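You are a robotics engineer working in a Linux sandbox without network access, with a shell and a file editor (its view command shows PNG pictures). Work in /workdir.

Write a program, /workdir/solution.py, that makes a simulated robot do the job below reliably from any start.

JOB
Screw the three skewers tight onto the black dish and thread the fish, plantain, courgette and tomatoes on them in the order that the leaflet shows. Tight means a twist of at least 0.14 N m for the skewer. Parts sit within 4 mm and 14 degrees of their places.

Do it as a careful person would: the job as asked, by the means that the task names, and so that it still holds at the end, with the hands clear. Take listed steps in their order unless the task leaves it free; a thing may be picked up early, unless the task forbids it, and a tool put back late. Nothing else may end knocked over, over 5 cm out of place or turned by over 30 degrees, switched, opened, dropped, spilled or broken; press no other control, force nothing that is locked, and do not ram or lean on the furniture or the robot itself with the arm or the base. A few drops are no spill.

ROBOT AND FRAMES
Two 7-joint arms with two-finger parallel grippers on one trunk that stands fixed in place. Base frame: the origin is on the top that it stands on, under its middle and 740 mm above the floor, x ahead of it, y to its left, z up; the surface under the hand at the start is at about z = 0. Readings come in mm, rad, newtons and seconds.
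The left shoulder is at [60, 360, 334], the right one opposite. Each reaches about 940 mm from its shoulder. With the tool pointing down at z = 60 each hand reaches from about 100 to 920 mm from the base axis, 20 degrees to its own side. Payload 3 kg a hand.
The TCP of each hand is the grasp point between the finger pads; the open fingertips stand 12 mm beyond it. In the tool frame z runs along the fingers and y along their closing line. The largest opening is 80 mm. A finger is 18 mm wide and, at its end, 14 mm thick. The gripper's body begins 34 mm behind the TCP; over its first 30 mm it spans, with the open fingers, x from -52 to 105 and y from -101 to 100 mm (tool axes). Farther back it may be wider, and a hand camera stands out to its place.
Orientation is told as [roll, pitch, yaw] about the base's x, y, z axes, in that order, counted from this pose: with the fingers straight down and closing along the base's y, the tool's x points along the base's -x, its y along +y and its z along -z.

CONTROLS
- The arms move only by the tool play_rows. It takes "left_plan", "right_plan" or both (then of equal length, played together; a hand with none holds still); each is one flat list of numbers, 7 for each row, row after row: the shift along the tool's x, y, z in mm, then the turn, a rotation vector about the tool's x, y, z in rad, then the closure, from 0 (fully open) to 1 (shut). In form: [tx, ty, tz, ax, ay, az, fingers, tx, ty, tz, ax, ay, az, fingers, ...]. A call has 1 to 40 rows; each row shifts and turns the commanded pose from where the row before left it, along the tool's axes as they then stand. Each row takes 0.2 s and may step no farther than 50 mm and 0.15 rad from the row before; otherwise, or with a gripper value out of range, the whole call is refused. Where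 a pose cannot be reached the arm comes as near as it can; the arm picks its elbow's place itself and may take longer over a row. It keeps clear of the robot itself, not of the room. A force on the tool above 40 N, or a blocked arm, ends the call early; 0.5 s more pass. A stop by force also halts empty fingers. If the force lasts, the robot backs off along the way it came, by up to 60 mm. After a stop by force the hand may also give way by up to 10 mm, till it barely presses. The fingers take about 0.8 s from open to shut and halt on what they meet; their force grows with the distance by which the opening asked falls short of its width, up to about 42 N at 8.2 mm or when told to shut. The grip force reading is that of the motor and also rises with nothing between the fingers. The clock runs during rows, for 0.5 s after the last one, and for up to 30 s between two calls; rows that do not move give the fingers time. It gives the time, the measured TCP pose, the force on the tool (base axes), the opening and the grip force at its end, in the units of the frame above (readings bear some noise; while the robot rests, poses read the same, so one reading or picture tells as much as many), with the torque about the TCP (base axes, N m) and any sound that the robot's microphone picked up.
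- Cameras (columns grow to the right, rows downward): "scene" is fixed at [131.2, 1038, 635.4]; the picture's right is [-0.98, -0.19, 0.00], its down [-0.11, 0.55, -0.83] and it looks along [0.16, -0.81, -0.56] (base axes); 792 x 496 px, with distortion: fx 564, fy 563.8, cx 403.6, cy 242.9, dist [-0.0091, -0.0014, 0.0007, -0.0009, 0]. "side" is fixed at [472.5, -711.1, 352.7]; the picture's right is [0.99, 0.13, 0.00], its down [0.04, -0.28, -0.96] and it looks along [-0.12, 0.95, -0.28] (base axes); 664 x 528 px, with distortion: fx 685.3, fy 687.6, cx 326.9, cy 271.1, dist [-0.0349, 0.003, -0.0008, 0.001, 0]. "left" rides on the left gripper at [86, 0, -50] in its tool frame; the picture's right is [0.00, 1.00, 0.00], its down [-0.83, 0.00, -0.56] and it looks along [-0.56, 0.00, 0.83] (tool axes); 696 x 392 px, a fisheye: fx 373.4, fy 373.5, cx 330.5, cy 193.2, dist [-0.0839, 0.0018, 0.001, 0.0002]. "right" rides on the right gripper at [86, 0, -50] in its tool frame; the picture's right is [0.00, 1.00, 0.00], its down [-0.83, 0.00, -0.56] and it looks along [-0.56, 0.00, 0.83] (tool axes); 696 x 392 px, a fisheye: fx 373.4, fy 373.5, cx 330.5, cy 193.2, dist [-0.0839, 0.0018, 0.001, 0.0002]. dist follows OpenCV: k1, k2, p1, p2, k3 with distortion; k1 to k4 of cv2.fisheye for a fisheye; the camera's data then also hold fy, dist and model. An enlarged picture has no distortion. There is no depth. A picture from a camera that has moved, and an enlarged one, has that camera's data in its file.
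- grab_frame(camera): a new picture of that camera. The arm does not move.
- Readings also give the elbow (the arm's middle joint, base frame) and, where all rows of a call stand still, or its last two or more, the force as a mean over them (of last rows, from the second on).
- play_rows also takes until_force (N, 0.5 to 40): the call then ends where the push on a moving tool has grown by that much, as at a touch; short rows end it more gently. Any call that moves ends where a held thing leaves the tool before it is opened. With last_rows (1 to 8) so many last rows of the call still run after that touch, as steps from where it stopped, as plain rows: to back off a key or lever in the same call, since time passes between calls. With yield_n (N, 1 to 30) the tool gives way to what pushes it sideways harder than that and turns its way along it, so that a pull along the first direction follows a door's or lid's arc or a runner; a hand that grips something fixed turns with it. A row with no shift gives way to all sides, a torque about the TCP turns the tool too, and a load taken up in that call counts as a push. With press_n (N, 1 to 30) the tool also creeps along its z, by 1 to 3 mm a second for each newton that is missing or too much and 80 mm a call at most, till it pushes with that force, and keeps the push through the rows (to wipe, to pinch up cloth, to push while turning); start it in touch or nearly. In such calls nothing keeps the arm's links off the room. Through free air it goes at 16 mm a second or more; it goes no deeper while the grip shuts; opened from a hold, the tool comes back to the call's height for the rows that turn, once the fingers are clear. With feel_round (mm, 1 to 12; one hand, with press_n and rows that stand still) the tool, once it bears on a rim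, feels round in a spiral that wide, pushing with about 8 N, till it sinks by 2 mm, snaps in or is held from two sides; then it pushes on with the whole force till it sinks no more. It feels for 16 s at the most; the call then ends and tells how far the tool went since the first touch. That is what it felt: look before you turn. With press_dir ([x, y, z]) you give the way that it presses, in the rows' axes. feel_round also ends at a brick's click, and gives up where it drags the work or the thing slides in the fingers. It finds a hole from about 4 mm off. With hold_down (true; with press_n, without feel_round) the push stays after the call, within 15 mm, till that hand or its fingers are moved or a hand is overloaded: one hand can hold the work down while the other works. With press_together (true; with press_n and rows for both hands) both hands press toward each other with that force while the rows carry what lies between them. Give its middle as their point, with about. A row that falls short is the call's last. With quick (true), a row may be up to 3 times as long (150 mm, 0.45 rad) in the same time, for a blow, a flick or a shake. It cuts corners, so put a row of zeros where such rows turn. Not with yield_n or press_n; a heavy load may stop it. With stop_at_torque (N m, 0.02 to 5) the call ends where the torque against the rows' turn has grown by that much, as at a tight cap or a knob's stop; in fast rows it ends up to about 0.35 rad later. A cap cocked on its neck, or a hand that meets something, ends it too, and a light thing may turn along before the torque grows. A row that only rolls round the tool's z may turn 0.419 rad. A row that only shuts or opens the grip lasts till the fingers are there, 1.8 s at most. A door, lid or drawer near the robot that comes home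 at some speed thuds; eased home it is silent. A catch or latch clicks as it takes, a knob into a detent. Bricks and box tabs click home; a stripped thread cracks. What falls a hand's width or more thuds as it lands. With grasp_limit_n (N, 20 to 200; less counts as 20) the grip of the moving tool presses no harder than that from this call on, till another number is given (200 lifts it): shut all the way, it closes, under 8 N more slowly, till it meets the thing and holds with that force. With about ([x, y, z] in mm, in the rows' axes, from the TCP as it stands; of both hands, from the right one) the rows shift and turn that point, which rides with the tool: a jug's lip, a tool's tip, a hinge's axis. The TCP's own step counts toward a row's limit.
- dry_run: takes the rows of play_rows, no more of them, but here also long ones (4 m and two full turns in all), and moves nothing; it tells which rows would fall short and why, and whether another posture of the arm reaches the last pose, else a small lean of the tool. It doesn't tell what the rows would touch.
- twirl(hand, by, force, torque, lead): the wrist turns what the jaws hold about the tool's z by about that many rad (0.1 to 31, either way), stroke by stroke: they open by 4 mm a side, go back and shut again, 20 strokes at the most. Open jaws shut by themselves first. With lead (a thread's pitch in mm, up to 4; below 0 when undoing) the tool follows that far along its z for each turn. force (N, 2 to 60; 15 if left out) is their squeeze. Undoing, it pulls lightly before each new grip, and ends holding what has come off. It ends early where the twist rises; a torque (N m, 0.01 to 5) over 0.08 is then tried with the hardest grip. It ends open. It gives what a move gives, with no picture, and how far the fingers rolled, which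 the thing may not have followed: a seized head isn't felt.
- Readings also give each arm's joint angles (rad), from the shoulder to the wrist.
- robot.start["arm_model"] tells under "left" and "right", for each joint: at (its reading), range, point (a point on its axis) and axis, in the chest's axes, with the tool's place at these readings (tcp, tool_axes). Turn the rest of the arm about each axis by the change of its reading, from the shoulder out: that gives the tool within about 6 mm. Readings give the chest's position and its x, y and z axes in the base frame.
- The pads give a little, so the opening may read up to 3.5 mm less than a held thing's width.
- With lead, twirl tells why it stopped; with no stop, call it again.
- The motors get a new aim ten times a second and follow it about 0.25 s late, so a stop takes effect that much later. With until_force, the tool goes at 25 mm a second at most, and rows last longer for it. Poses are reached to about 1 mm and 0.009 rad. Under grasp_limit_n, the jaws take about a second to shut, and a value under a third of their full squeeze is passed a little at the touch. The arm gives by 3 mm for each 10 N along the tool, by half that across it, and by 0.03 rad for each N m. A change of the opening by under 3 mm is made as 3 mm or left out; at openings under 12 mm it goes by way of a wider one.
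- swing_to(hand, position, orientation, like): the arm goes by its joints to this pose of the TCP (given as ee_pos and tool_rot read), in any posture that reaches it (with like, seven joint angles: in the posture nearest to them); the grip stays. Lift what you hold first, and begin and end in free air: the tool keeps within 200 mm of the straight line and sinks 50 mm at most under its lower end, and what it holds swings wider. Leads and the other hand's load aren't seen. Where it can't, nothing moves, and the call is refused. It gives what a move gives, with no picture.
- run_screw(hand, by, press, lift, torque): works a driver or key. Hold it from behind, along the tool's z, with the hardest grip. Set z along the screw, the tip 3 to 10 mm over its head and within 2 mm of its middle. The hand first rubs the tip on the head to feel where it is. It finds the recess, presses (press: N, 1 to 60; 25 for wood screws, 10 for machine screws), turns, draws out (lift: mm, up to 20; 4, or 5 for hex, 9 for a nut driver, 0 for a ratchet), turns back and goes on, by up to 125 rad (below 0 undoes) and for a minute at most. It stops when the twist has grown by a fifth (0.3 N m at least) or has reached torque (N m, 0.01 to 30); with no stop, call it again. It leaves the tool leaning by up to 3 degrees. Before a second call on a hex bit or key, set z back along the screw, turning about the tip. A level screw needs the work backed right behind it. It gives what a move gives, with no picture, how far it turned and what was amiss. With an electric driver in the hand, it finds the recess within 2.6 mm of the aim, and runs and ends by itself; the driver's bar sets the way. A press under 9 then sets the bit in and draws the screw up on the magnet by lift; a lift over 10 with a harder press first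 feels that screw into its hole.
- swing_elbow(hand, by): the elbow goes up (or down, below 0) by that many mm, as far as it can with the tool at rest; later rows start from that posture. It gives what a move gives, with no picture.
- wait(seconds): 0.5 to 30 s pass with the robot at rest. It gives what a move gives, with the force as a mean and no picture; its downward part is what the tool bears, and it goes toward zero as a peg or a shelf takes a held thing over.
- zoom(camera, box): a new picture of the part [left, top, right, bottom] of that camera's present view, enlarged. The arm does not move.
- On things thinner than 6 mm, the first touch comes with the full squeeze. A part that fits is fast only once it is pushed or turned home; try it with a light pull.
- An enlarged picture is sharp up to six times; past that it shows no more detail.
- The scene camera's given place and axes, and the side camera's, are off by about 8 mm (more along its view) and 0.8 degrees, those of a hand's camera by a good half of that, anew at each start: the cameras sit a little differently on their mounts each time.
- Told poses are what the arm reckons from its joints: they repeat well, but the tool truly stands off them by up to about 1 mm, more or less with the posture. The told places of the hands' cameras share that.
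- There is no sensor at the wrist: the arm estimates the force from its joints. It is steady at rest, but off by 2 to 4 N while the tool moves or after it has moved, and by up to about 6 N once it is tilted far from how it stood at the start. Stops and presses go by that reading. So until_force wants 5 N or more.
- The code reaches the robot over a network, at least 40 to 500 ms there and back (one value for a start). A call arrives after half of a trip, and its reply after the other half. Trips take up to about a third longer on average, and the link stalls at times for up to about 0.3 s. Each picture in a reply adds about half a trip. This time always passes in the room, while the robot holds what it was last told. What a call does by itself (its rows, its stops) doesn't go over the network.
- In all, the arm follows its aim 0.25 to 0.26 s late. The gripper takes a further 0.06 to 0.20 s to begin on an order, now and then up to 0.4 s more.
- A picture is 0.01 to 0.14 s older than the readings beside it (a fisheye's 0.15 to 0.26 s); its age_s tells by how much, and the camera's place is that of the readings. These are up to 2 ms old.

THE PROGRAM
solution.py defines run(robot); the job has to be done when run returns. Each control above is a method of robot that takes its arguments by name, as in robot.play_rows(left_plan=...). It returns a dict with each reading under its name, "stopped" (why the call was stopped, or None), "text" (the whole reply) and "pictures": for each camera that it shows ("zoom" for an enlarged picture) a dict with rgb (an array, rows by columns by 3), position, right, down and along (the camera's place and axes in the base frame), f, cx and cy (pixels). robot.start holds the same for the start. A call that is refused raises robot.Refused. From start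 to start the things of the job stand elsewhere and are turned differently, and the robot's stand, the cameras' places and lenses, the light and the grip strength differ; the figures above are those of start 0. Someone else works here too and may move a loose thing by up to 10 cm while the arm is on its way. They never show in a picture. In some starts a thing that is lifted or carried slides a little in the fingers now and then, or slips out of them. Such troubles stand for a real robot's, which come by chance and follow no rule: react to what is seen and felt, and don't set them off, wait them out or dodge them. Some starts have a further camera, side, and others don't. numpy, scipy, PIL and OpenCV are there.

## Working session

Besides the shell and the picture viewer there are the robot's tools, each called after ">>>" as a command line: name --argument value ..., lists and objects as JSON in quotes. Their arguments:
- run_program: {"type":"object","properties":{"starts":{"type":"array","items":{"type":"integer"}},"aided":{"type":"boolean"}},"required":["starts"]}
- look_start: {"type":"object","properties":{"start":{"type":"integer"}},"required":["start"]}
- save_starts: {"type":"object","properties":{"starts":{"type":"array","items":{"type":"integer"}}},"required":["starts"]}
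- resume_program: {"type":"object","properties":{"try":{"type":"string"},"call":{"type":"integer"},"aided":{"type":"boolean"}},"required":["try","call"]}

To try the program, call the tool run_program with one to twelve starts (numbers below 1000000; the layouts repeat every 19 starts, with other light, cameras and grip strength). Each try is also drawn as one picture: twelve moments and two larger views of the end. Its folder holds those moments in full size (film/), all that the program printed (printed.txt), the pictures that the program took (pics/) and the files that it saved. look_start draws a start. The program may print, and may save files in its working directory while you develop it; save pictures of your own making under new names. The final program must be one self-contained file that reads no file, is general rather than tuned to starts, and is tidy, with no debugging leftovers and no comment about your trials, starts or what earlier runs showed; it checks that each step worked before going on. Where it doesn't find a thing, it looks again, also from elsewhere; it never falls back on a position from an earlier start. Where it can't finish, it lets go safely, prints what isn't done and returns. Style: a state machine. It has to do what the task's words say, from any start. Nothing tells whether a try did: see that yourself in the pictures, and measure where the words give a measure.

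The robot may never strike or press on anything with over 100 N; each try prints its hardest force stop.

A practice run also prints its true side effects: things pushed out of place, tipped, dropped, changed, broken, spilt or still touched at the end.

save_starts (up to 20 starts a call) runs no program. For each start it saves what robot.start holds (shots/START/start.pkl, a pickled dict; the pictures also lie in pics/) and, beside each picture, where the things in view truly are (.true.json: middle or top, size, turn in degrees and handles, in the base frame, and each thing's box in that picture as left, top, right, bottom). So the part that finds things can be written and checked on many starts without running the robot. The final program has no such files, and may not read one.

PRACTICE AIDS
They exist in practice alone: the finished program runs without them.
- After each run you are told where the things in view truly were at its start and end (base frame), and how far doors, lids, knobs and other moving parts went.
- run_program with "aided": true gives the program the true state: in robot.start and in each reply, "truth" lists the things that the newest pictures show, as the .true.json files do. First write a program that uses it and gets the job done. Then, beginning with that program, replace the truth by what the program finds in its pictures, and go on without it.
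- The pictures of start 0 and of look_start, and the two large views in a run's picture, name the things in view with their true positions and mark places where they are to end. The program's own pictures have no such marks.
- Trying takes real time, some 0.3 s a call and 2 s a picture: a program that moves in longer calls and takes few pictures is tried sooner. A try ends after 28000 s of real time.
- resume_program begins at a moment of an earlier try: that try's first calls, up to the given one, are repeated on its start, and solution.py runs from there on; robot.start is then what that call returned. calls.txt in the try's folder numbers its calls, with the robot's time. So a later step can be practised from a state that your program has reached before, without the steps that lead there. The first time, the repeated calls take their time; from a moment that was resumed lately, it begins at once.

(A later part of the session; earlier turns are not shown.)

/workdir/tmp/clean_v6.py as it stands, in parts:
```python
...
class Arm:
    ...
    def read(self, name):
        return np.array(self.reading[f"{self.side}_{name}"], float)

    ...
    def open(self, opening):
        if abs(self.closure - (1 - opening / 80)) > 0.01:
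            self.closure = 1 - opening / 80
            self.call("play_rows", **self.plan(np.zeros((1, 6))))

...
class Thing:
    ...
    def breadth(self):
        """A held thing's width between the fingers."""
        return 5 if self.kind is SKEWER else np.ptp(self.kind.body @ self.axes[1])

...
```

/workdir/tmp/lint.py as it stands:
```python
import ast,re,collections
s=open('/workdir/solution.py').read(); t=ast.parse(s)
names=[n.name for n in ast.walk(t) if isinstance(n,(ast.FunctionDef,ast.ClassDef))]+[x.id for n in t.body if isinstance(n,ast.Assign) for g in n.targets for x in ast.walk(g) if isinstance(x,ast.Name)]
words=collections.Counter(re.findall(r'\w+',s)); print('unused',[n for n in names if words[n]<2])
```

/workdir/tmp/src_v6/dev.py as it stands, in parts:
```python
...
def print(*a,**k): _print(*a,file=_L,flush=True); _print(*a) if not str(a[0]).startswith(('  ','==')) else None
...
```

```bash
cd /workdir && sed -n 560,660p solution.py; grep -n "def breadth" -B2 -A12 solution.py; grep -n "\.grip(\|ease_shut\|SOFT" solution.py
```

```text
    def pose(self):
        return self.read("ee_pos"), Rotation.from_euler("xyz", self.read("tool_rot")).as_matrix() @ TOOL_DOWN

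    def call(self, control, **arguments):
        """Runs a control of the robot, and tells why it was stopped, if it was."""
        self.reading = getattr(self.robot, control)(**arguments)
        self.settled = control == "wait"
        if "leant on" in self.reading["text"]:
            print(f"Warning: the {self.side} arm has touched something.")
        if self.reading["stopped"] or control == "twirl" or "press_n" in arguments:
            self.aim = self.pose()
        return self.reading["stopped"]

    def plan(self, rows):
        return {f"{self.side}_plan": [float(x) for row in rows for x in (*row, self.closure)]}

    def rows_to(self, p, R, step):
        start, axes = self.aim
        turning = rotvec(axes.T @ R)
        count = min(40, int(max(np.linalg.norm(p - start), np.linalg.norm(turning) * 250) / step) + 1)
        stages = [axes @ from_rotvec(turning * i / count) for i in range(count)]
        return [np.r_[(p - start) @ stage, turning] / count for stage in stages]

    def can_pass(self, places):
        """Whether the robot reckons that the hand, turned as it is, gets to these places in turn."""
        p, R = self.aim
        rows = [np.r_[step @ R, 0, 0, 0] for step in np.diff([p, *places], axis=0)]
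        return "every row is in reach" in self.robot.dry_run(**self.plan(rows))["text"]

    def feel(self, p, R, step=3, **options):
        """Goes straight toward a pose, and tells why it stopped short, if it did."""
        plan = self.plan(self.rows_to(p, R, step))
        self.aim = np.array(p, float), R
        return self.call("play_rows", **plan, **options)

    def move(self, p, R, step=35):
        stopped = self.feel(p, R, step)
        if stopped or np.linalg.norm(self.pose()[0] - p) > 6:
            self.aim = self.pose()
            raise Trouble(stopped or "the arm fell short of its aim")

    def nudge(self, shift):
        """Shifts the hand from where it truly stands."""
        self.aim = self.pose()[0], self.aim[1]
        self.move(self.aim[0] + shift, self.aim[1], 10)

    def rise(self, height, step=35):
        p, R = self.aim
        if p[2] < height - 1:
            self.move(np.r_[p[:2], height], R, step)

    def swing(self, p, R, posture):
        """Goes by the joints to a pose; False where the robot knows no way there."""
        orientation = Rotation.from_matrix(R @ TOOL_DOWN).as_euler("xyz")
        try:
            stopped = self.call(
                "swing_to", hand=self.side, position=p.tolist(), orientation=orientation.tolist(), like=posture.tolist()
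            )
        except self.robot.Refused:
            return False
        self.parked = False
        if stopped:
            raise Trouble(stopped)
        self.aim = p, R
        return True

    def open(self, opening):
        if abs(self.closure - (1 - opening / 80)) > 0.01:
            self.closure = 1 - opening / 80
            self.call("play_rows", **self.plan(np.zeros((1, 6))))

    def shut(self, force):
        """Grips, and gives the opening that is left."""
        self.closure = 1.0
        self.call("play_rows", **self.plan(np.zeros((3, 6))), grasp_limit_n=force)
        return float(self.read("opening"))

    def ease_shut(self, widest, narrowest):
        """Closes a little farther each time, till the fingers just press; a large step would squeeze with 20 N."""
        opening = widest
        for _ in range(32):
            self.closure = 1 - opening / 80
            rows = [0, 0, 0, 0, 0, 0, self.closure - 0.06, 0, 0, 0, 0, 0, 0, self.closure]
            self.call("play_rows", **{f"{self.side}_plan": rows}, grasp_limit_n=200)
            force = self.read("gripper_force")
            if 1.2 < force < 9 or opening < narrowest:
                return
            opening += 0.5 if force > 9 else -0.35
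        self.open(widest + 5)

    def grip(self, held):
        """Shuts the fingers on a thing, no harder than its kind bears."""
        if held.kind in SOFT:
            self.ease_shut(held.breadth() + 1.4, min(held.breadth(), np.ptp(held.kind.body[:, 1])) - 3)
        else:
            self.shut(200 if held.kind is SKEWER else 20)

    def twirl(self, angle):
        """Spins what the fingers hold; gives how far they rolled, and why they stopped, if they did."""
        stopped = self.call("twirl", hand=self.side, by=angle, force=30, torque=0.2, lead=1.0)
746-        self.missed = []  # the closing lines of the grasps that failed
747-
748:    def breadth(self):
749-        """A held thing's width between the fingers."""
750-        return 5 if self.kind is SKEWER else np.ptp(self.kind.body @ self.axes[1])
751-
752-    def opening(self):
753-        return self.breadth() + 15
754-
755-    def depth(self):
756-        """How far its lowest part lies under its centre."""
757-        nut = np.r_[ring(12.5, 0), ring(12.5, -NUT_HEIGHT)]
758-        return -((nut if self.kind is SKEWER else self.kind.body) @ self.axes[2]).min()
759-
760-    def lies(self):
279:SOFT = (FISH, TOMATO)  # the jaws' least firm grip, of 20 N, would dent these
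638:    def ease_shut(self, widest, narrowest):
653:        if held.kind in SOFT:
654:            self.ease_shut(held.breadth() + 1.4, min(held.breadth(), np.ptp(held.kind.body[:, 1])) - 3)
1531:        if held.kind in SOFT and arm.read("gripper_force") < 0.8 and arm.read("opening") < breadth + 3.3:
1806:        arm.grip(grasp.held)
2070:            arm.grip(self.descent.held)
```

```bash
cd /workdir && cat > solution.py <<'EOF'
def run(robot):
    s=robot.start
    print(s['left_ee_pos'],s['left_opening'],s['left_gripper_force'],s['left_force'],s['time'])
    print(s['text'][:600])
EOF
```

```text
(no output)
```

>>> resume_program --try "090_start199" --call 453

```text
start 199: the program ran to its end; ended at 885 s after 0 calls; force stops 0; side effects: grill tomato0 broken; picture: runs/093_start199/film.png
truly, at the start (base frame, mm): skewer dish middle [306.0, 3.0, 15.0], turned -83.0 degrees; plantain slice middle [266.0, 293.0, 23.0], turned 100.0 degrees; fish chunk middle [257.0, 420.0, 19.0], turned -37.0 degrees; courgette slice middle [183.0, -84.0, 9.0], turned -11.0 degrees; cherry tomato middle [443.0, 1.0, 14.0], turned -127.0 degrees; courgette slice middle [507.0, -379.0, 9.0], turned -89.0 degrees; cherry tomato middle [294.0, -276.0, 26.0], turned 167.0 degrees; plantain slice middle [431.0, 443.0, 18.0], turned -26.0 degrees; fish chunk middle [440.0, 267.0, 25.0], turned 147.0 degrees; fish chunk middle [432.0, 193.0, 13.0], turned 49.0 degrees; courgette slice middle [224.0, -263.0, 9.0], turned 76.0 degrees; cherry tomato middle [322.0, -429.0, 14.0], turned 82.0 degrees; plantain slice middle [202.0, 229.0, 11.0], turned 23.0 degrees; skewer middle [295.0, -326.0, 85.0], turned -90.0 degrees; skewer middle [370.0, -326.0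, 85.0], turned -90.0 degrees; skewer middle [445.0, -326.0, 85.0], turned -90.0 degrees
truly, at the end (base frame, mm): skewer dish middle [305.0, 0.0, 15.0], turned -84.0 degrees; plantain slice middle [266.0, 293.0, 23.0], turned 100.0 degrees; fish chunk middle [257.0, 420.0, 19.0], turned -36.0 degrees; courgette slice middle [304.0, 13.0, 45.0], turned 15.0 degrees; cherry tomato middle [444.0, 2.0, 14.0], turned -127.0 degrees; courgette slice middle [507.0, -379.0, 9.0], turned -89.0 degrees; cherry tomato middle [294.0, -275.0, 26.0], turned 167.0 degrees; plantain slice middle [297.0, 86.0, 47.0], turned 61.0 degrees; fish chunk middle [440.0, 267.0, 25.0], turned 147.0 degrees; fish chunk middle [312.0, -63.0, 49.0], turned -89.0 degrees; courgette slice middle [224.0, -263.0, 9.0], turned 76.0 degrees; cherry tomato middle [322.0, -429.0, 14.0], turned 82.0 degrees; plantain slice middle [448.0, 83.0, 11.0], turned -32.0 degrees; skewer middle [312.0, -63.0, 91.0], turned -113.0 degrees; skewer middle [296.0, 87.0, 91.0], turned -24.0 degrees; skewer middle [304.0, 12.0, 91.0], turned -71.0 degrees
[442.7, 2.1, 16.4] 32.7 0.1 [0.7, -2.1, 2.4] 884.7
time: 884.7
left_ee_pos: [442.7, 2.1, 16.4]
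left_tool_rot: [0.002, 0.26, -0.689]
left_force: [0.7, -2.1, 2.4]
left_mean force: [0.8, -2.25, 2.66]
left_ft_torque: [0.17, -0.14, -0.21]
left_opening: 32.7
left_gripper_force: 0.1
left_joint angles: [0.719, 0.607, 0.028, 2.073, -0.005, 0.719, 0.059]
left_elbow: [244.9, 195.0, 546.1]
right_ee_pos: [190.2, -829.9, 399.8]
right_tool_rot: [0.002, 0.195, -1.3]
right_force: [1.6, 1.2, 1.2]
right_mean force: [1.65, 1.23, 1.25]
right_ft_torque: [-0.19, 0.29, 0.2]
right_opening: 80.2
right_gripper_force: 0.1
right_joint angles: [-1.25, -0.101, -0.049, 1.976
```

>>> resume_program --try "090_start199" --call 454

```text
start 199: the program ran to its end; ended at 886 s after 0 calls; force stops 0; side effects: grill tomato0 broken; picture: runs/094_start199/film.png
truly, at the start (base frame, mm): skewer dish middle [306.0, 3.0, 15.0], turned -83.0 degrees; plantain slice middle [266.0, 293.0, 23.0], turned 100.0 degrees; fish chunk middle [257.0, 420.0, 19.0], turned -37.0 degrees; courgette slice middle [183.0, -84.0, 9.0], turned -11.0 degrees; cherry tomato middle [443.0, 1.0, 14.0], turned -127.0 degrees; courgette slice middle [507.0, -379.0, 9.0], turned -89.0 degrees; cherry tomato middle [294.0, -276.0, 26.0], turned 167.0 degrees; plantain slice middle [431.0, 443.0, 18.0], turned -26.0 degrees; fish chunk middle [440.0, 267.0, 25.0], turned 147.0 degrees; fish chunk middle [432.0, 193.0, 13.0], turned 49.0 degrees; courgette slice middle [224.0, -263.0, 9.0], turned 76.0 degrees; cherry tomato middle [322.0, -429.0, 14.0], turned 82.0 degrees; plantain slice middle [202.0, 229.0, 11.0], turned 23.0 degrees; skewer middle [295.0, -326.0, 85.0], turned -90.0 degrees; skewer middle [370.0, -326.0, 85.0], turned -90.0 degrees; skewer middle [445.0, -326.0,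 85.0], turned -90.0 degrees
truly, at the end (base frame, mm): skewer dish middle [305.0, 0.0, 15.0], turned -84.0 degrees; plantain slice middle [266.0, 293.0, 23.0], turned 100.0 degrees; fish chunk middle [257.0, 420.0, 19.0], turned -36.0 degrees; courgette slice middle [304.0, 13.0, 45.0], turned 15.0 degrees; cherry tomato middle [444.0, 2.0, 14.0], turned -127.0 degrees; courgette slice middle [507.0, -379.0, 9.0], turned -89.0 degrees; cherry tomato middle [294.0, -275.0, 26.0], turned 167.0 degrees; plantain slice middle [297.0, 86.0, 47.0], turned 61.0 degrees; fish chunk middle [440.0, 267.0, 25.0], turned 147.0 degrees; fish chunk middle [312.0, -63.0, 49.0], turned -89.0 degrees; courgette slice middle [224.0, -263.0, 9.0], turned 76.0 degrees; cherry tomato middle [322.0, -429.0, 14.0], turned 82.0 degrees; plantain slice middle [448.0, 83.0, 11.0], turned -32.0 degrees; skewer middle [312.0, -63.0, 91.0], turned -113.0 degrees; skewer middle [296.0, 87.0, 91.0], turned -24.0 degrees; skewer middle [304.0, 12.0, 91.0], turned -71.0 degrees
[442.7, 2.1, 16.3] 32.7 0.1 [0.9, -2.4, 2.4] 886.1
time: 886.1
left_ee_pos: [442.7, 2.1, 16.3]
left_tool_rot: [0.002, 0.26, -0.689]
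left_force: [0.9, -2.4, 2.4]
left_mean force: [0.76, -2.27, 2.61]
left_ft_torque: [0.21, -0.11, -0.21]
left_opening: 32.7
left_gripper_force: 0.1
left_joint angles: [0.719, 0.607, 0.028, 2.073, -0.005, 0.719, 0.059]
left_elbow: [244.9, 195.0, 546.1]
right_ee_pos: [190.2, -829.9, 399.8]
right_tool_rot: [0.002, 0.195, -1.3]
right_force: [1.6, 1.1, 1.2]
right_mean force: [1.66, 1.22, 1.26]
right_ft_torque: [-0.21, 0.3, 0.19]
right_opening: 80.2
right_gripper_force: 0.1
right_joint angles: [-1.25, -0.101, -0.049, 1.97
```

```bash
cd /workdir && cp tmp/clean_v6.py solution.py
```

```text
(no output)
```

```bash
cd /workdir && cmp solution.py tmp/clean_v6.py && echo "solution.py is v6"; grep -n "def ease_shut" -A22 src/e_arm.py; grep -l -i "ease" runs/*/printed.txt | tail -20; sed -n 1515,1540p solution.py; sed -n 1795,1825p solution.py; sed -n 2060,2080p solution.py; grep -n "TOMATO *=" -A8 solution.py
```

```text
solution.py is v6
135:    def ease_shut(self, widest, narrowest):
136-        """Closes a little farther each time, till the fingers just press; a large step would squeeze with 20 N."""
137-        opening = widest
138-        for _ in range(32):
139-            self.closure = 1 - opening / 80
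140-            rows = [0, 0, 0, 0, 0, 0, self.closure - 0.06, 0, 0, 0, 0, 0, 0, self.closure]
141-            self.call("play_rows", **{f"{self.side}_plan": rows}, grasp_limit_n=200)
142-            force = self.read("gripper_force")
143-            if 1.2 < force < 9 or opening < narrowest:
144-                return
145-            opening += 0.5 if force > 9 else -0.35
146-        self.open(widest + 5)
147-
148-    def grip(self, held):
149-        """Shuts the fingers on a thing, no harder than its kind bears."""
150-        if held.kind in SOFT:
151-            self.ease_shut(held.breadth() + 1.4, min(held.breadth(), np.ptp(held.kind.body[:, 1])) - 3)
152-        else:
153-            self.shut(200 if held.kind is SKEWER else 20)
154-
155-    def twirl(self, angle):
156-        """Spins what the fingers hold; gives how far they rolled, and why they stopped, if they did."""
157-        stopped = self.call("twirl", hand=self.side, by=angle, force=30, torque=0.2, lead=1.0)
        """Goes back up the way that the hand came down."""
        arm, descent = self.arm, self.descent
        if descent and arm.aim[0][2] < descent.ready[2] - 2:
            way = unit(descent.ready - descent.p)
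            arm.move(arm.aim[0] + way * (descent.ready[2] - arm.aim[0][2]) / way[2], arm.aim[1], 12)
        self.descent = None
        arm.rise(cruise(self.held))

    def release(self, opening):
        self.arm.open(opening)
        self.held = None
        self.withdraw()

    def holds(self, held):
        """Whether the fingers have such a thing; a soft one may lie between them with next to no force."""
        arm, breadth = self.arm, held.breadth()
        if held.kind in SOFT and arm.read("gripper_force") < 0.8 and arm.read("opening") < breadth + 3.3:
            view, (p, R) = arm.picture(), arm.pose()
            return view.masks[held.kind.seed][view.circle(p + R @ held.centre, 17)].mean() > 0.08
        return arm.read("gripper_force") > 0.7 and 0.7 * breadth - 1 < arm.read("opening") < breadth + 7

    def held_pose(self):
        p, R = self.arm.pose()
        return p + R @ self.held.centre, R @ self.held.axes

    def look(self, target, earlier, wish=None):
            glimpse = self.scene.glimpse(arm.picture(), thing, thing.centre, 9)
            centre, _, quality = adjusted([glimpse], thing.centre, thing.axes, 3 * np.eye(3)[:2])
        if quality < 0.4 or np.linalg.norm(centre - thing.centre) > 4:
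            self.withdraw()
            thing.failures += 0.5
            self.troubles += 0.25
            return self.locate
        shift = (centre - thing.centre) / 2
        thing.centre, grasp.p = thing.centre + shift, grasp.p + shift
        if self.lower(step=5) > 3:
            return self.miss
        arm.grip(grasp.held)
        if not self.holds(grasp.held):
            return self.miss
        if thing.kind is SKEWER and not thing.lies() and self.scene.boards[0].covers(thing.centre):
            self.scene.pegs.append(balls([*thing.centre[:2], PEG_TOP - 4], 4))
        self.grasp, self.held, self.lifted = grasp, grasp.held, True
        self.held.centre += (grasp.p - arm.pose()[0]) @ grasp.R * [1, 0, 1]
        if self.scene.dish.covers(thing.centre) and thing.kind is not SKEWER:
            for share in (1 / 8, 1):  # steeply at first, so as not to drag the dish by its rim
                arm.move(grasp.p + share * (grasp.ready - grasp.p) + 10 * UP, grasp.R, 6)
        self.withdraw()
        return self.carry

    def miss(self):
        """Backs off from a grasp that failed, so as to try another."""
        print(f"pick: the fingers did not get the {self.thing.kind.name}")
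        self.thing.missed.append(self.descent.R[:, 1])
        self.thing.failures += 0.5
        self.troubles += 0.5
        self.release(self.descent.opening)
                    showing += skin_showing(views[-1], centre, axes)
            if showing > -0.05:
                return angle
        return 0.0

    def straighten(self):
        """Turns a piece on its skewer till it faces as the leaflet shows."""
        self.misses += 1
        if self.reach_post(top_piece_grasps):
            arm, (p, R), axis = self.arm, self.arm.aim, self.scene.dish.stud(self.post.index, 0)
            arm.grip(self.descent.held)
            arm.move(axis + self.descent.turned @ R.T @ (p - axis), self.descent.turned, 12)
            arm.open(self.descent.opening)
            arm.move(p, R)
            self.withdraw()
        return self.inspect

    # States: mishaps and the end

    def recover(self):
        """Backs off, and goes on with what the hand still holds or else takes stock."""
274:TOMATO = Kind("tomato", 28, barrel(*BALL), "tomato")
275-SKEWER = Kind("skewer", 0, ring(12, -1), "grey")  # seen by the top of its nut
276-KINDS = (FISH, PLANTAIN, COURGETTE, TOMATO)
277-NUT_HEIGHT = 18.5
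278-TEETH = 18  # round a nut
279-SOFT = (FISH, TOMATO)  # the jaws' least firm grip, of 20 N, would dent these
280-DIMMEST = {FISH: 0.3, SKEWER: 0.6}  # of its brightest part: these two have nearly the black dish's hue
281-
282-
```

```bash
cd /workdir && ls runs | tail -60 | tr '\n' ' '; echo; f=$(ls -d runs/*_start17* | head -1); echo $f; ls $f | head -8; grep -n -i "tomato" $f/printed.txt | head -20 | cut -c1-200; ls tmp | head -100 | tr '\n' ' '; cat build.py
```

```text
071_start158 071_start159 071_start160 071_start161 071_start162 071_start163 071_start164 072_start165 072_start166 072_start167 072_start168 072_start169 072_start170 073_start170 074_start171 074_start172 074_start173 074_start174 074_start175 074_start176 080_start1001 080_start1004 080_start1030 080_start1034 080_start1083 080_start173 081_start1020 081_start1092 082_start177 082_start178 082_start179 082_start180 082_start181 082_start182 083_start1083 084_start1083 085_start1034 086_start183 086_start184 086_start185 086_start186 087_start187 088_start188 088_start189 088_start190 088_start191 088_start192 089_start193 089_start194 089_start195 089_start196 089_start197 090_start198 090_start199 090_start200 090_start201 091_start199 092_start199 093_start199 094_start199 
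runs/072_start170
calls.txt
film
film.png
pics
printed.txt
solution.py
1:carry: the tomato has slipped out of the fingers
2:inspect: the tomato is not on its post
15:Not done: skewer 1 lacks tomato.
__pycache__ a.png ag.py all_left0.png all_left1.png all_right0.png all_right1.png all_scene0.png all_scene1.png all_side0.png all_side1.png b.png cal.pkl cal2.py cal_all.pkl cal_frame.pkl cams.pkl clean_v1.py clean_v2.py clean_v3.py clean_v4.py clean_v5.py clean_v6.py col.py collect.py cp.py cs.py cv.py data.py dishfit.py dm.py dm2.py dm_t.txt e1.py e10.py e11.py e12.py e13.py e2.py e3.py e4.py e5.py e6.py e7.py e8.py e9.py e_170.py e_dish.py e_drop.py e_far.py e_skewers.py e_stop.py e_tom.py ed.py ed1.py ed2.py ed3.py ed4.py ed5.py ev.py f geo.py ins.py keep lay ld.py lg lint.py lm.py mont.py nut3.pkl nut3.py o1.txt p1.py p1.txt p2.py p2.txt p3.py p4.py plan.py probeD.pkl probeE.pkl q.py q1.py q2.py q3.py q4.py q5.py q6.py q7.py q8.py q9.py reg.py sh.py sk.py skin2.py skin3.pkl skin3.py skin4.py skin5.py import sys,re,glob
out=[open('/workdir/src/00_head.txt').read()]
for f in sorted(glob.glob('/workdir/src/[a-h]_*.py')):
    out.append(re.sub(r'^from [a-h]_\w+ import \*\n','',open(f).read(),flags=re.M).strip('\n'))
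s=out[0]+'\n'+out[1]
for part in out[2:]: s+=('\n\n\n')+part
s+='\n'
if 'dev' in sys.argv: s+='\n\n'+open('/workdir/src/dev.py').read().replace('RESUME=None','RESUME=%r'%(sys.argv[2] if len(sys.argv)>2 else None))
open('/workdir/solution.py','w').write(s); print(len(s.split('\n')),'lines')
```

```bash
cd /workdir && cat > solution.py <<'EOF'
def run(robot):
    def step(opening, back=0.06):
        c=1-opening/80
        r=robot.play_rows(left_plan=[0,0,0,0,0,0,c-back,0,0,0,0,0,0,c],grasp_limit_n=200)
        return r['left_opening'], r['left_gripper_force']
    print('free air')
    out=[]
    for i in range(24):
        o=42-0.25*i
        a,f=step(o); out.append('%.2f:%+.2f/%.1f'%(o,a-o,f))
    print(' '.join(out))
    for k in range(6):
        robot.play_rows(left_plan=[0,0,0,0,0,0,1-47/80])
        o=35.0+0.06*k; out=[]
        for i in range(20):
            a,f=step(o); out.append('%.2f:%.1f/%.1f'%(o,a,f))
            if f>1.2: break
            o-=0.35
        print(' '.join(out))
EOF
```

```text
(no output)
```

>>> resume_program --try "090_start199" --call 452

```text
start 199: the program ran to its end; ended at 976 s after 65 calls; force stops 0; side effects: grill tomato0 is still touched; picture: runs/095_start199/film.png
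truly, at the start (base frame, mm): skewer dish middle [306.0, 3.0, 15.0], turned -83.0 degrees; plantain slice middle [266.0, 293.0, 23.0], turned 100.0 degrees; fish chunk middle [257.0, 420.0, 19.0], turned -37.0 degrees; courgette slice middle [183.0, -84.0, 9.0], turned -11.0 degrees; cherry tomato middle [443.0, 1.0, 14.0], turned -127.0 degrees; courgette slice middle [507.0, -379.0, 9.0], turned -89.0 degrees; cherry tomato middle [294.0, -276.0, 26.0], turned 167.0 degrees; plantain slice middle [431.0, 443.0, 18.0], turned -26.0 degrees; fish chunk middle [440.0, 267.0, 25.0], turned 147.0 degrees; fish chunk middle [432.0, 193.0, 13.0], turned 49.0 degrees; courgette slice middle [224.0, -263.0, 9.0], turned 76.0 degrees; cherry tomato middle [322.0, -429.0, 14.0], turned 82.0 degrees; plantain slice middle [202.0, 229.0, 11.0], turned 23.0 degrees; skewer middle [295.0, -326.0, 85.0], turned -90.0 degrees; skewer middle [370.0, -326.0, 85.0], turned -90.0 degrees; skewer middle [445.0, -326.0, 85.0], turned -90.0 degrees
truly, at the end (base frame, mm): skewer dish middle [305.0, 0.0, 15.0], turned -84.0 degrees; plantain slice middle [266.0, 293.0, 23.0], turned 100.0 degrees; fish chunk middle [257.0, 420.0, 19.0], turned -36.0 degrees; courgette slice middle [304.0, 13.0, 45.0], turned 15.0 degrees; cherry tomato middle [444.0, 2.0, 14.0], turned -126.0 degrees; courgette slice middle [507.0, -379.0, 9.0], turned -89.0 degrees; cherry tomato middle [294.0, -275.0, 26.0], turned 167.0 degrees; plantain slice middle [297.0, 86.0, 47.0], turned 61.0 degrees; fish chunk middle [440.0, 267.0, 25.0], turned 147.0 degrees; fish chunk middle [312.0, -63.0, 49.0], turned -89.0 degrees; courgette slice middle [224.0, -263.0, 9.0], turned 76.0 degrees; cherry tomato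 middle [322.0, -429.0, 14.0], turned 82.0 degrees; plantain slice middle [448.0, 83.0, 11.0], turned -32.0 degrees; skewer middle [312.0, -63.0, 91.0], turned -113.0 degrees; skewer middle [296.0, 87.0, 91.0], turned -24.0 degrees; skewer middle [304.0, 12.0, 91.0], turned -71.0 degrees
free air
42.00:+0.20/0.1 41.75:+0.45/0.1 41.50:+0.70/0.0 41.25:-0.25/0.0 41.00:+0.00/0.0 40.75:+0.25/0.1 40.50:-0.60/0.1 40.25:-0.35/0.1 40.00:-0.10/0.0 39.75:+0.15/0.0 39.50:+0.40/0.0 39.25:-0.45/0.1 39.00:-0.20/0.0 38.75:+0.05/0.0 38.50:+0.30/0.0 38.25:-0.25/0.0 38.00:+0.00/0.0 37.75:+0.25/0.0 37.50:+0.50/0.0 37.25:-0.35/0.1 37.00:-0.10/0.0 36.75:+0.15/0.1 36.50:+0.40/0.0 36.25:-0.55/0.0
35.00:35.0/0.1 34.65:35.0/0.1 34.30:34.2/0.1 33.95:33.8/0.0 33.60:33.8/0.1 33.25:33.4/1.5
35.06:35.3/0.0 34.71:34.6/0.1 34.36:34.6/0.0 34.01:34.6/0.0 33.66:33.8/1.8
35.12:35.0/0.0 34.77:35.0/0.0 34.42:35.0/0.1 34.07:33.8/0.2 33.72:33.8/0.2 33.37:33.4/2.2
35.18:35.3/0.1 34.83:34.2/0.0 34.48:34.2/0.0 34.13:34.2/0.1 33.78:33.8/2.0
35.24:35.7/0.1 34.89:35.0/0.1 34.54:34.2/0.0 34.19:34.2/0.0 33.84:34.2/0.1 33.49:33.4/2.0
35.30:35.3/0.1 34.95:34.6/0.1 34.60:34.6/0.1 34.25:34.6/0.1 33.90:33.8/1.2 33.55:33.8/0.7 33.20:33.4/1.9
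```

```bash
cd /workdir && cp tmp/clean_v6.py solution.py && cat runs/$(ls runs | tail -1)/printed.txt
```

```text
free air
42.00:+0.20/0.1 41.75:+0.45/0.1 41.50:+0.70/0.0 41.25:-0.25/0.0 41.00:+0.00/0.0 40.75:+0.25/0.1 40.50:-0.60/0.1 40.25:-0.35/0.1 40.00:-0.10/0.0 39.75:+0.15/0.0 39.50:+0.40/0.0 39.25:-0.45/0.1 39.00:-0.20/0.0 38.75:+0.05/0.0 38.50:+0.30/0.0 38.25:-0.25/0.0 38.00:+0.00/0.0 37.75:+0.25/0.0 37.50:+0.50/0.0 37.25:-0.35/0.1 37.00:-0.10/0.0 36.75:+0.15/0.1 36.50:+0.40/0.0 36.25:-0.55/0.0
35.00:35.0/0.1 34.65:35.0/0.1 34.30:34.2/0.1 33.95:33.8/0.0 33.60:33.8/0.1 33.25:33.4/1.5
35.06:35.3/0.0 34.71:34.6/0.1 34.36:34.6/0.0 34.01:34.6/0.0 33.66:33.8/1.8
35.12:35.0/0.0 34.77:35.0/0.0 34.42:35.0/0.1 34.07:33.8/0.2 33.72:33.8/0.2 33.37:33.4/2.2
35.18:35.3/0.1 34.83:34.2/0.0 34.48:34.2/0.0 34.13:34.2/0.1 33.78:33.8/2.0
35.24:35.7/0.1 34.89:35.0/0.1 34.54:34.2/0.0 34.19:34.2/0.0 33.84:34.2/0.1 33.49:33.4/2.0
35.30:35.3/0.1 34.95:34.6/0.1 34.60:34.6/0.1 34.25:34.6/0.1 33.90:33.8/1.2 33.55:33.8/0.7 33.20:33.4/1.9
```

```bash
cd /workdir && python - <<'EOF'
import re,glob
def sub(old,new):
    hits=[f for f in glob.glob('src/[a-h]_*.py') if old in open(f).read()]
    assert len(hits)==1,(old,hits)
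    s=open(hits[0]).read(); assert s.count(old)==1
    open(hits[0],'w').write(s.replace(old,new))
sub("for _ in range(32):\n            self.closure = 1 - opening / 80","for _ in range(52):\n            self.closure = 1 - opening / 80")
sub("opening += 0.5 if force > 9 else -0.35","opening += 0.5 if force > 9 else -0.25")
sub("held.breadth() + 1.4,","held.breadth() + 3.2,")
sub('arm.read("opening") < breadth + 3.3','arm.read("opening") < breadth + 4.5')
EOF
python build.py && python tmp/lint.py; diff solution.py tmp/clean_v6.py; cp solution.py tmp/clean_v7.py; grep -n "\.opening\b\|opening=" solution.py | cut -c1-170
```

```text
2115 lines
unused []
641c641
<         for _ in range(52):
---
>         for _ in range(32):
648c648
<             opening += 0.5 if force > 9 else -0.25
---
>             opening += 0.5 if force > 9 else -0.35
654c654
<             self.ease_shut(held.breadth() + 3.2, min(held.breadth(), np.ptp(held.kind.body[:, 1])) - 3)
---
>             self.ease_shut(held.breadth() + 1.4, min(held.breadth(), np.ptp(held.kind.body[:, 1])) - 3)
1531c1531
<         if held.kind in SOFT and arm.read("gripper_force") < 0.8 and arm.read("opening") < breadth + 4.5:
---
>         if held.kind in SOFT and arm.read("gripper_force") < 0.8 and arm.read("opening") < breadth + 3.3:
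1184:        self.arm, self.p, self.R, self.opening = arm, p, R, opening
1192:        joints, boxes = self.arm.joints, hand_boxes(self.opening)
1206:        boxes = hand_boxes(self.opening)
1273:    descent = Descent(arm, p, R, held.opening() - narrower, held=held, **options)
1322:    return Descent(arm, centre - R @ held.centre, R, held.opening(), held=held, **options)
1495:                arm.open(descent.opening)
1825:        self.release(self.descent.opening)
1911:        headroom = lowest(descent.p, descent.R, hand_boxes(descent.opening)) - 1.5
1918:        self.release(descent.opening + 10)
2023:        self.release(self.descent.opening)
2072:            arm.open(self.descent.opening)
```

>>> run_program --starts '[214,215,216,217,218]'

```text
start 214: the program ran to its end; ended at 1402 s after 815 calls; force stops 0; side effects: none; picture: runs/096_start214/film.png
truly, at the start (base frame, mm): skewer dish middle [355.0, -88.0, 15.0], turned -90.0 degrees; plantain slice middle [472.0, -51.0, 11.0], turned 41.0 degrees; fish chunk middle [351.0, 92.0, 25.0], turned -95.0 degrees; courgette slice middle [367.0, -531.0, 9.0], turned -162.0 degrees; cherry tomato middle [293.0, -543.0, 14.0], turned -179.0 degrees; courgette slice middle [527.0, -394.0, 9.0], turned 77.0 degrees; cherry tomato middle [230.0, -99.0, 14.0], turned 108.0 degrees; plantain slice middle [418.0, 186.0, 23.0], turned -83.0 degrees; fish chunk middle [208.0, 12.0, 13.0], turned -125.0 degrees; fish chunk middle [184.0, 196.0, 13.0], turned -36.0 degrees; courgette slice middle [344.0, -362.0, 21.0], turned 139.0 degrees; cherry tomato middle [461.0, -129.0, 14.0], turned 134.0 degrees; plantain slice middle [435.0, 308.0, 11.0], turned 174.0 degrees; skewer middle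 [269.0, -424.0, 85.0], turned -88.0 degrees; skewer middle [344.0, -422.0, 85.0], turned -88.0 degrees; skewer middle [419.0, -420.0, 85.0], turned -88.0 degrees
truly, at the end (base frame, mm): skewer dish middle [358.0, -86.0, 15.0], turned -90.0 degrees; plantain slice middle [358.0, 2.0, 47.0], turned 54.0 degrees; fish chunk middle [358.0, -148.0, 49.0], turned -95.0 degrees; courgette slice middle [359.0, -73.0, 45.0], turned -96.0 degrees; cherry tomato middle [359.0, 1.0, 113.0], turned -88.0 degrees; courgette slice middle [358.0, -148.0, 70.0], turned 101.0 degrees; cherry tomato middle [358.0, -74.0, 67.0], turned 96.0 degrees; plantain slice middle [359.0, -73.0, 92.0], turned -91.0 degrees; fish chunk middle [358.0, 1.0, 70.0], turned -91.0 degrees; fish chunk middle [358.0, -73.0, 115.0], turned -91.0 degrees; courgette slice middle [358.0, 2.0, 91.0], turned -174.0 degrees; cherry tomato middle [359.0, -148.0, 92.0], turned 128.0 degrees; plantain slice middle [358.0, -148.0, 117.0], turned -163.0 degrees; skewer middle [358.0, -148.0, 91.0], turned -76.0 degrees; skewer middle [359.0, 2.0, 91.0], turned -30.0 degrees; skewer middle [358.0, -73.0, 91.0], turned -31.0 degrees

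start 215: the program ran to its end; ended at 1460 s after 822 calls; force stops 0; side effects: none; picture: runs/096_start215/film.png
truly, at the start (base frame, mm): skewer dish middle [278.0, -83.0, 15.0], turned 177.0 degrees; plantain slice middle [417.0, 225.0, 23.0], turned -132.0 degrees; fish chunk middle [468.0, 39.0, 25.0], turned -69.0 degrees; courgette slice middle [519.0, -301.0, 9.0], turned 133.0 degrees; cherry tomato middle [233.0, -215.0, 14.0], turned 10.0 degrees; courgette slice middle [440.0, -214.0, 9.0], turned 68.0 degrees; cherry tomato middle [386.0, -516.0, 14.0], turned 58.0 degrees; plantain slice middle [527.0, -83.0, 11.0], turned 78.0 degrees; fish chunk middle [197.0, 50.0, 13.0], turned 9.0 degrees; fish chunk middle [188.0, 225.0, 13.0], turned -12.0 degrees; courgette slice middle [218.0, -485.0, 15.0], turned 12.0 degrees; cherry tomato middle [381.0, -370.0, 26.0], turned 104.0 degrees; plantain slice middle [203.0, 157.0, 11.0], turned 32.0 degrees; skewer middle [280.0, -445.0, 85.0], turned -90.0 degrees; skewer middle [355.0, -445.0, 85.0], turned -90.0 degrees; skewer middle [430.0, -445.0, 85.0], turned -90.0 degrees
truly, at the end (base frame, mm): skewer dish middle [279.0, -83.0, 15.0], turned 177.0 degrees; plantain slice middle [215.0, -80.0, 117.0], turned 105.0 degrees; fish chunk middle [216.0, -79.0, 49.0], turned 172.0 degrees; courgette slice middle [216.0, -79.0, 70.0], turned -151.0 degrees; cherry tomato middle [366.0, -88.0, 113.0], turned 49.0 degrees; courgette slice middle [290.0, -84.0, 45.0], turned 98.0 degrees; cherry tomato middle [291.0, -84.0, 67.0], turned -170.0 degrees; plantain slice middle [366.0, -88.0, 47.0], turned 177.0 degrees; fish chunk middle [366.0, -87.0, 70.0], turned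 175.0 degrees; fish chunk middle [290.0, -84.0, 115.0], turned 176.0 degrees; courgette slice middle [366.0, -87.0, 91.0], turned -43.0 degrees; cherry tomato middle [216.0, -80.0, 92.0], turned 169.0 degrees; plantain slice middle [292.0, -83.0, 92.0], turned 32.0 degrees; skewer middle [216.0, -80.0, 91.0], turned 9.0 degrees; skewer middle [366.0, -88.0, 91.0], turned -35.0 degrees; skewer middle [291.0, -84.0, 91.0], turned -20.0 degrees

start 216: the program ran to its end; ended at 1495 s after 863 calls; force stops 0; side effects: none; picture: runs/096_start216/film.png
truly, at the start (base frame, mm): skewer dish middle [314.0, -216.0, 15.0], turned -87.0 degrees; plantain slice middle [185.0, -299.0, 11.0], turned 158.0 degrees; fish chunk middle [437.0, -156.0, 13.0], turned -111.0 degrees; courgette slice middle [526.0, -420.0, 9.0], turned -44.0 degrees; cherry tomato middle [513.0, -560.0, 14.0], turned 45.0 degrees; courgette slice middle [491.0, -331.0, 9.0], turned -87.0 degrees; cherry tomato middle [185.0, -528.0, 14.0], turned -178.0 degrees; plantain slice middle [452.0, -236.0, 11.0], turned 176.0 degrees; fish chunk middle [153.0, -55.0, 18.0], turned -108.0 degrees; fish chunk middle [155.0, 75.0, 25.0], turned -68.0 degrees; courgette slice middle [289.0, -608.0, 9.0], turned -128.0 degrees; cherry tomato middle [511.0, -172.0, 14.0], turned -128.0 degrees; plantain slice middle [454.0, 202.0, 11.0], turned 126.0 degrees; skewer middle [280.0, -545.0, 85.0], turned -90.0 degrees; skewer middle [355.0, -545.0, 85.0], turned -90.0 degrees; skewer middle [430.0, -545.0, 85.0], turned -90.0 degrees
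truly, at the end (base frame, mm): skewer dish middle [315.0, -218.0, 15.0], turned -89.0 degrees; plantain slice middle [316.0, -280.0, 117.0], turned -160.0 degrees; fish chunk middle [316.0, -280.0, 49.0], turned -91.0 degrees; courgette slice middle [316.0, -206.0, 45.0], turned 114.0 degrees; cherry tomato middle [315.0, -281.0, 92.0], turned -126.0 degrees; courgette slice middle [316.0, -281.0, 70.0], turned -121.0 degrees; cherry tomato middle [314.0, -131.0, 113.0], turned -111.0 degrees; plantain slice middle [314.0, -131.0, 47.0], turned -158.0 degrees; fish chunk middle [316.0, -206.0, 115.0], turned -93.0 degrees; fish chunk middle [314.0, -131.0, 70.0], turned -97.0 degrees; courgette slice middle [313.0, -131.0, 91.0], turned 10.0 degrees; cherry tomato middle [315.0, -206.0, 67.0], turned -30.0 degrees; plantain slice middle [316.0, -206.0, 92.0], turned -90.0 degrees; skewer middle [316.0, -281.0, 91.0], turned 1.0 degrees; skewer middle [314.0, -131.0, 91.0], turned -26.0 degrees; skewer middle [315.0, -206.0, 91.0], turned -27.0 degrees

start 217: the program ran to its end; ended at 1455 s after 909 calls; force stops 0; side effects: none; picture: runs/096_start217/film.png
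truly, at the start (base frame, mm): skewer dish middle [362.0, -108.0, 15.0], turned -84.0 degrees; plantain slice middle [197.0, 13.0, 11.0], turned 159.0 degrees; fish chunk middle [166.0, 286.0, 13.0], turned -40.0 degrees; courgette slice middle [418.0, -515.0, 9.0], turned 65.0 degrees; cherry tomato middle [311.0, -368.0, 26.0], turned -125.0 degrees; courgette slice middle [193.0, -447.0, 9.0], turned 138.0 degrees; cherry tomato middle [503.0, -448.0, 14.0], turned 64.0 degrees; plantain slice middle [389.0, 141.0, 23.0], turned -166.0 degrees; fish chunk middle [274.0, 126.0, 25.0], turned 3.0 degrees; fish chunk middle [402.0, 296.0, 25.0], turned -39.0 degrees; courgette slice middle [479.0, -207.0, 9.0], turned 174.0 degrees; cherry tomato middle [182.0, -353.0, 14.0], turned -61.0 degrees; plantain slice middle [181.0, 164.0, 11.0], turned 131.0 degrees; skewer middle [280.0, -445.0, 85.0], turned -90.0 degrees; skewer middle [355.0, -445.0, 85.0], turned -90.0 degrees; skewer middle [430.0, -445.0, 85.0], turned -90.0 degrees
truly, at the end (base frame, mm): skewer dish middle [363.0, -110.0, 15.0], turned -84.0 degrees; plantain slice middle [361.0, -98.0, 92.0], turned -156.0 degrees; fish chunk middle [362.0, -98.0, 115.0], turned -85.0 degrees; courgette slice middle [370.0, -172.0, 70.0], turned -173.0 degrees; cherry tomato middle [370.0, -172.0, 92.0], turned -102.0 degrees; courgette slice middle [355.0, -22.0, 91.0], turned -76.0 degrees; cherry tomato middle [362.0, -98.0, 67.0], turned 102.0 degrees; plantain slice middle [355.0, -24.0, 47.0], turned -155.0 degrees; fish chunk middle [370.0, -172.0, 49.0], turned -90.0 degrees; fish chunk middle [354.0, -23.0, 70.0], turned -90.0 degrees; courgette slice middle [362.0, -96.0, 45.0], turned -152.0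 degrees; cherry tomato middle [355.0, -23.0, 113.0], turned -119.0 degrees; plantain slice middle [369.0, -172.0, 117.0], turned 60.0 degrees; skewer middle [370.0, -172.0, 91.0], turned -101.0 degrees; skewer middle [354.0, -23.0, 91.0], turned -25.0 degrees; skewer middle [362.0, -97.0, 91.0], turned -40.0 degrees

start 218: the program ran to its end; ended at 1353 s after 860 calls; force stops 0; side effects: none; picture: runs/096_start218/film.png
truly, at the start (base frame, mm): skewer dish middle [306.0, 3.0, 15.0], turned -83.0 degrees; plantain slice middle [266.0, 293.0, 23.0], turned 100.0 degrees; fish chunk middle [257.0, 420.0, 19.0], turned -37.0 degrees; courgette slice middle [183.0, -84.0, 9.0], turned -11.0 degrees; cherry tomato middle [443.0, 1.0, 14.0], turned -127.0 degrees; courgette slice middle [507.0, -379.0, 9.0], turned -89.0 degrees; cherry tomato middle [294.0, -276.0, 26.0], turned 167.0 degrees; plantain slice middle [431.0, 443.0, 18.0], turned -26.0 degrees; fish chunk middle [440.0, 267.0, 25.0], turned 147.0 degrees; fish chunk middle [432.0, 193.0, 13.0], turned 49.0 degrees; courgette slice middle [224.0, -263.0, 9.0], turned 76.0 degrees; cherry tomato middle [322.0, -429.0, 14.0], turned 82.0 degrees; plantain slice middle [202.0, 229.0, 11.0], turned 23.0 degrees; skewer middle [295.0, -326.0, 85.0], turned -90.0 degrees; skewer middle [370.0, -326.0, 85.0], turned -90.0 degrees; skewer middle [445.0, -326.0, 85.0], turned -90.0 degrees
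truly, at the end (base frame, mm): skewer dish middle [304.0, 5.0, 15.0], turned -84.0 degrees; plantain slice middle [310.0, -57.0, 117.0], turned -11.0 degrees; fish chunk middle [302.0, 18.0, 115.0], turned -86.0 degrees; courgette slice middle [310.0, -57.0, 70.0], turned -31.0 degrees; cherry tomato middle [303.0, 17.0, 67.0], turned -78.0 degrees; courgette slice middle [304.0, 18.0, 45.0], turned -22.0 degrees; cherry tomato middle [311.0, -57.0, 92.0], turned -122.0 degrees; plantain slice middle [303.0, 17.0, 92.0], turned 61.0 degrees; fish chunk middle [295.0, 92.0, 70.0], turned -92.0 degrees; fish chunk middle [310.0, -57.0, 49.0], turned -89.0 degrees; courgette slice middle [295.0, 92.0, 91.0], turned 93.0 degrees; cherry tomato middle [296.0, 92.0, 113.0], turned 165.0 degrees; plantain slice middle [295.0, 92.0, 47.0], turned 129.0 degrees; skewer middle [310.0, -57.0, 91.0], turned -128.0 degrees; skewer middle [295.0, 92.0, 91.0], turned 79.0 degrees; skewer middle [303.0, 17.0, 91.0], turned -72.0 degrees
make_room: there is no way to the courgette
```

```bash
cd /workdir; for d in runs/096_*; do echo == $d; cat $d/printed.txt; done
```

```text
== runs/096_start214
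== runs/096_start215
== runs/096_start216
== runs/096_start217
== runs/096_start218
make_room: there is no way to the courgette
```

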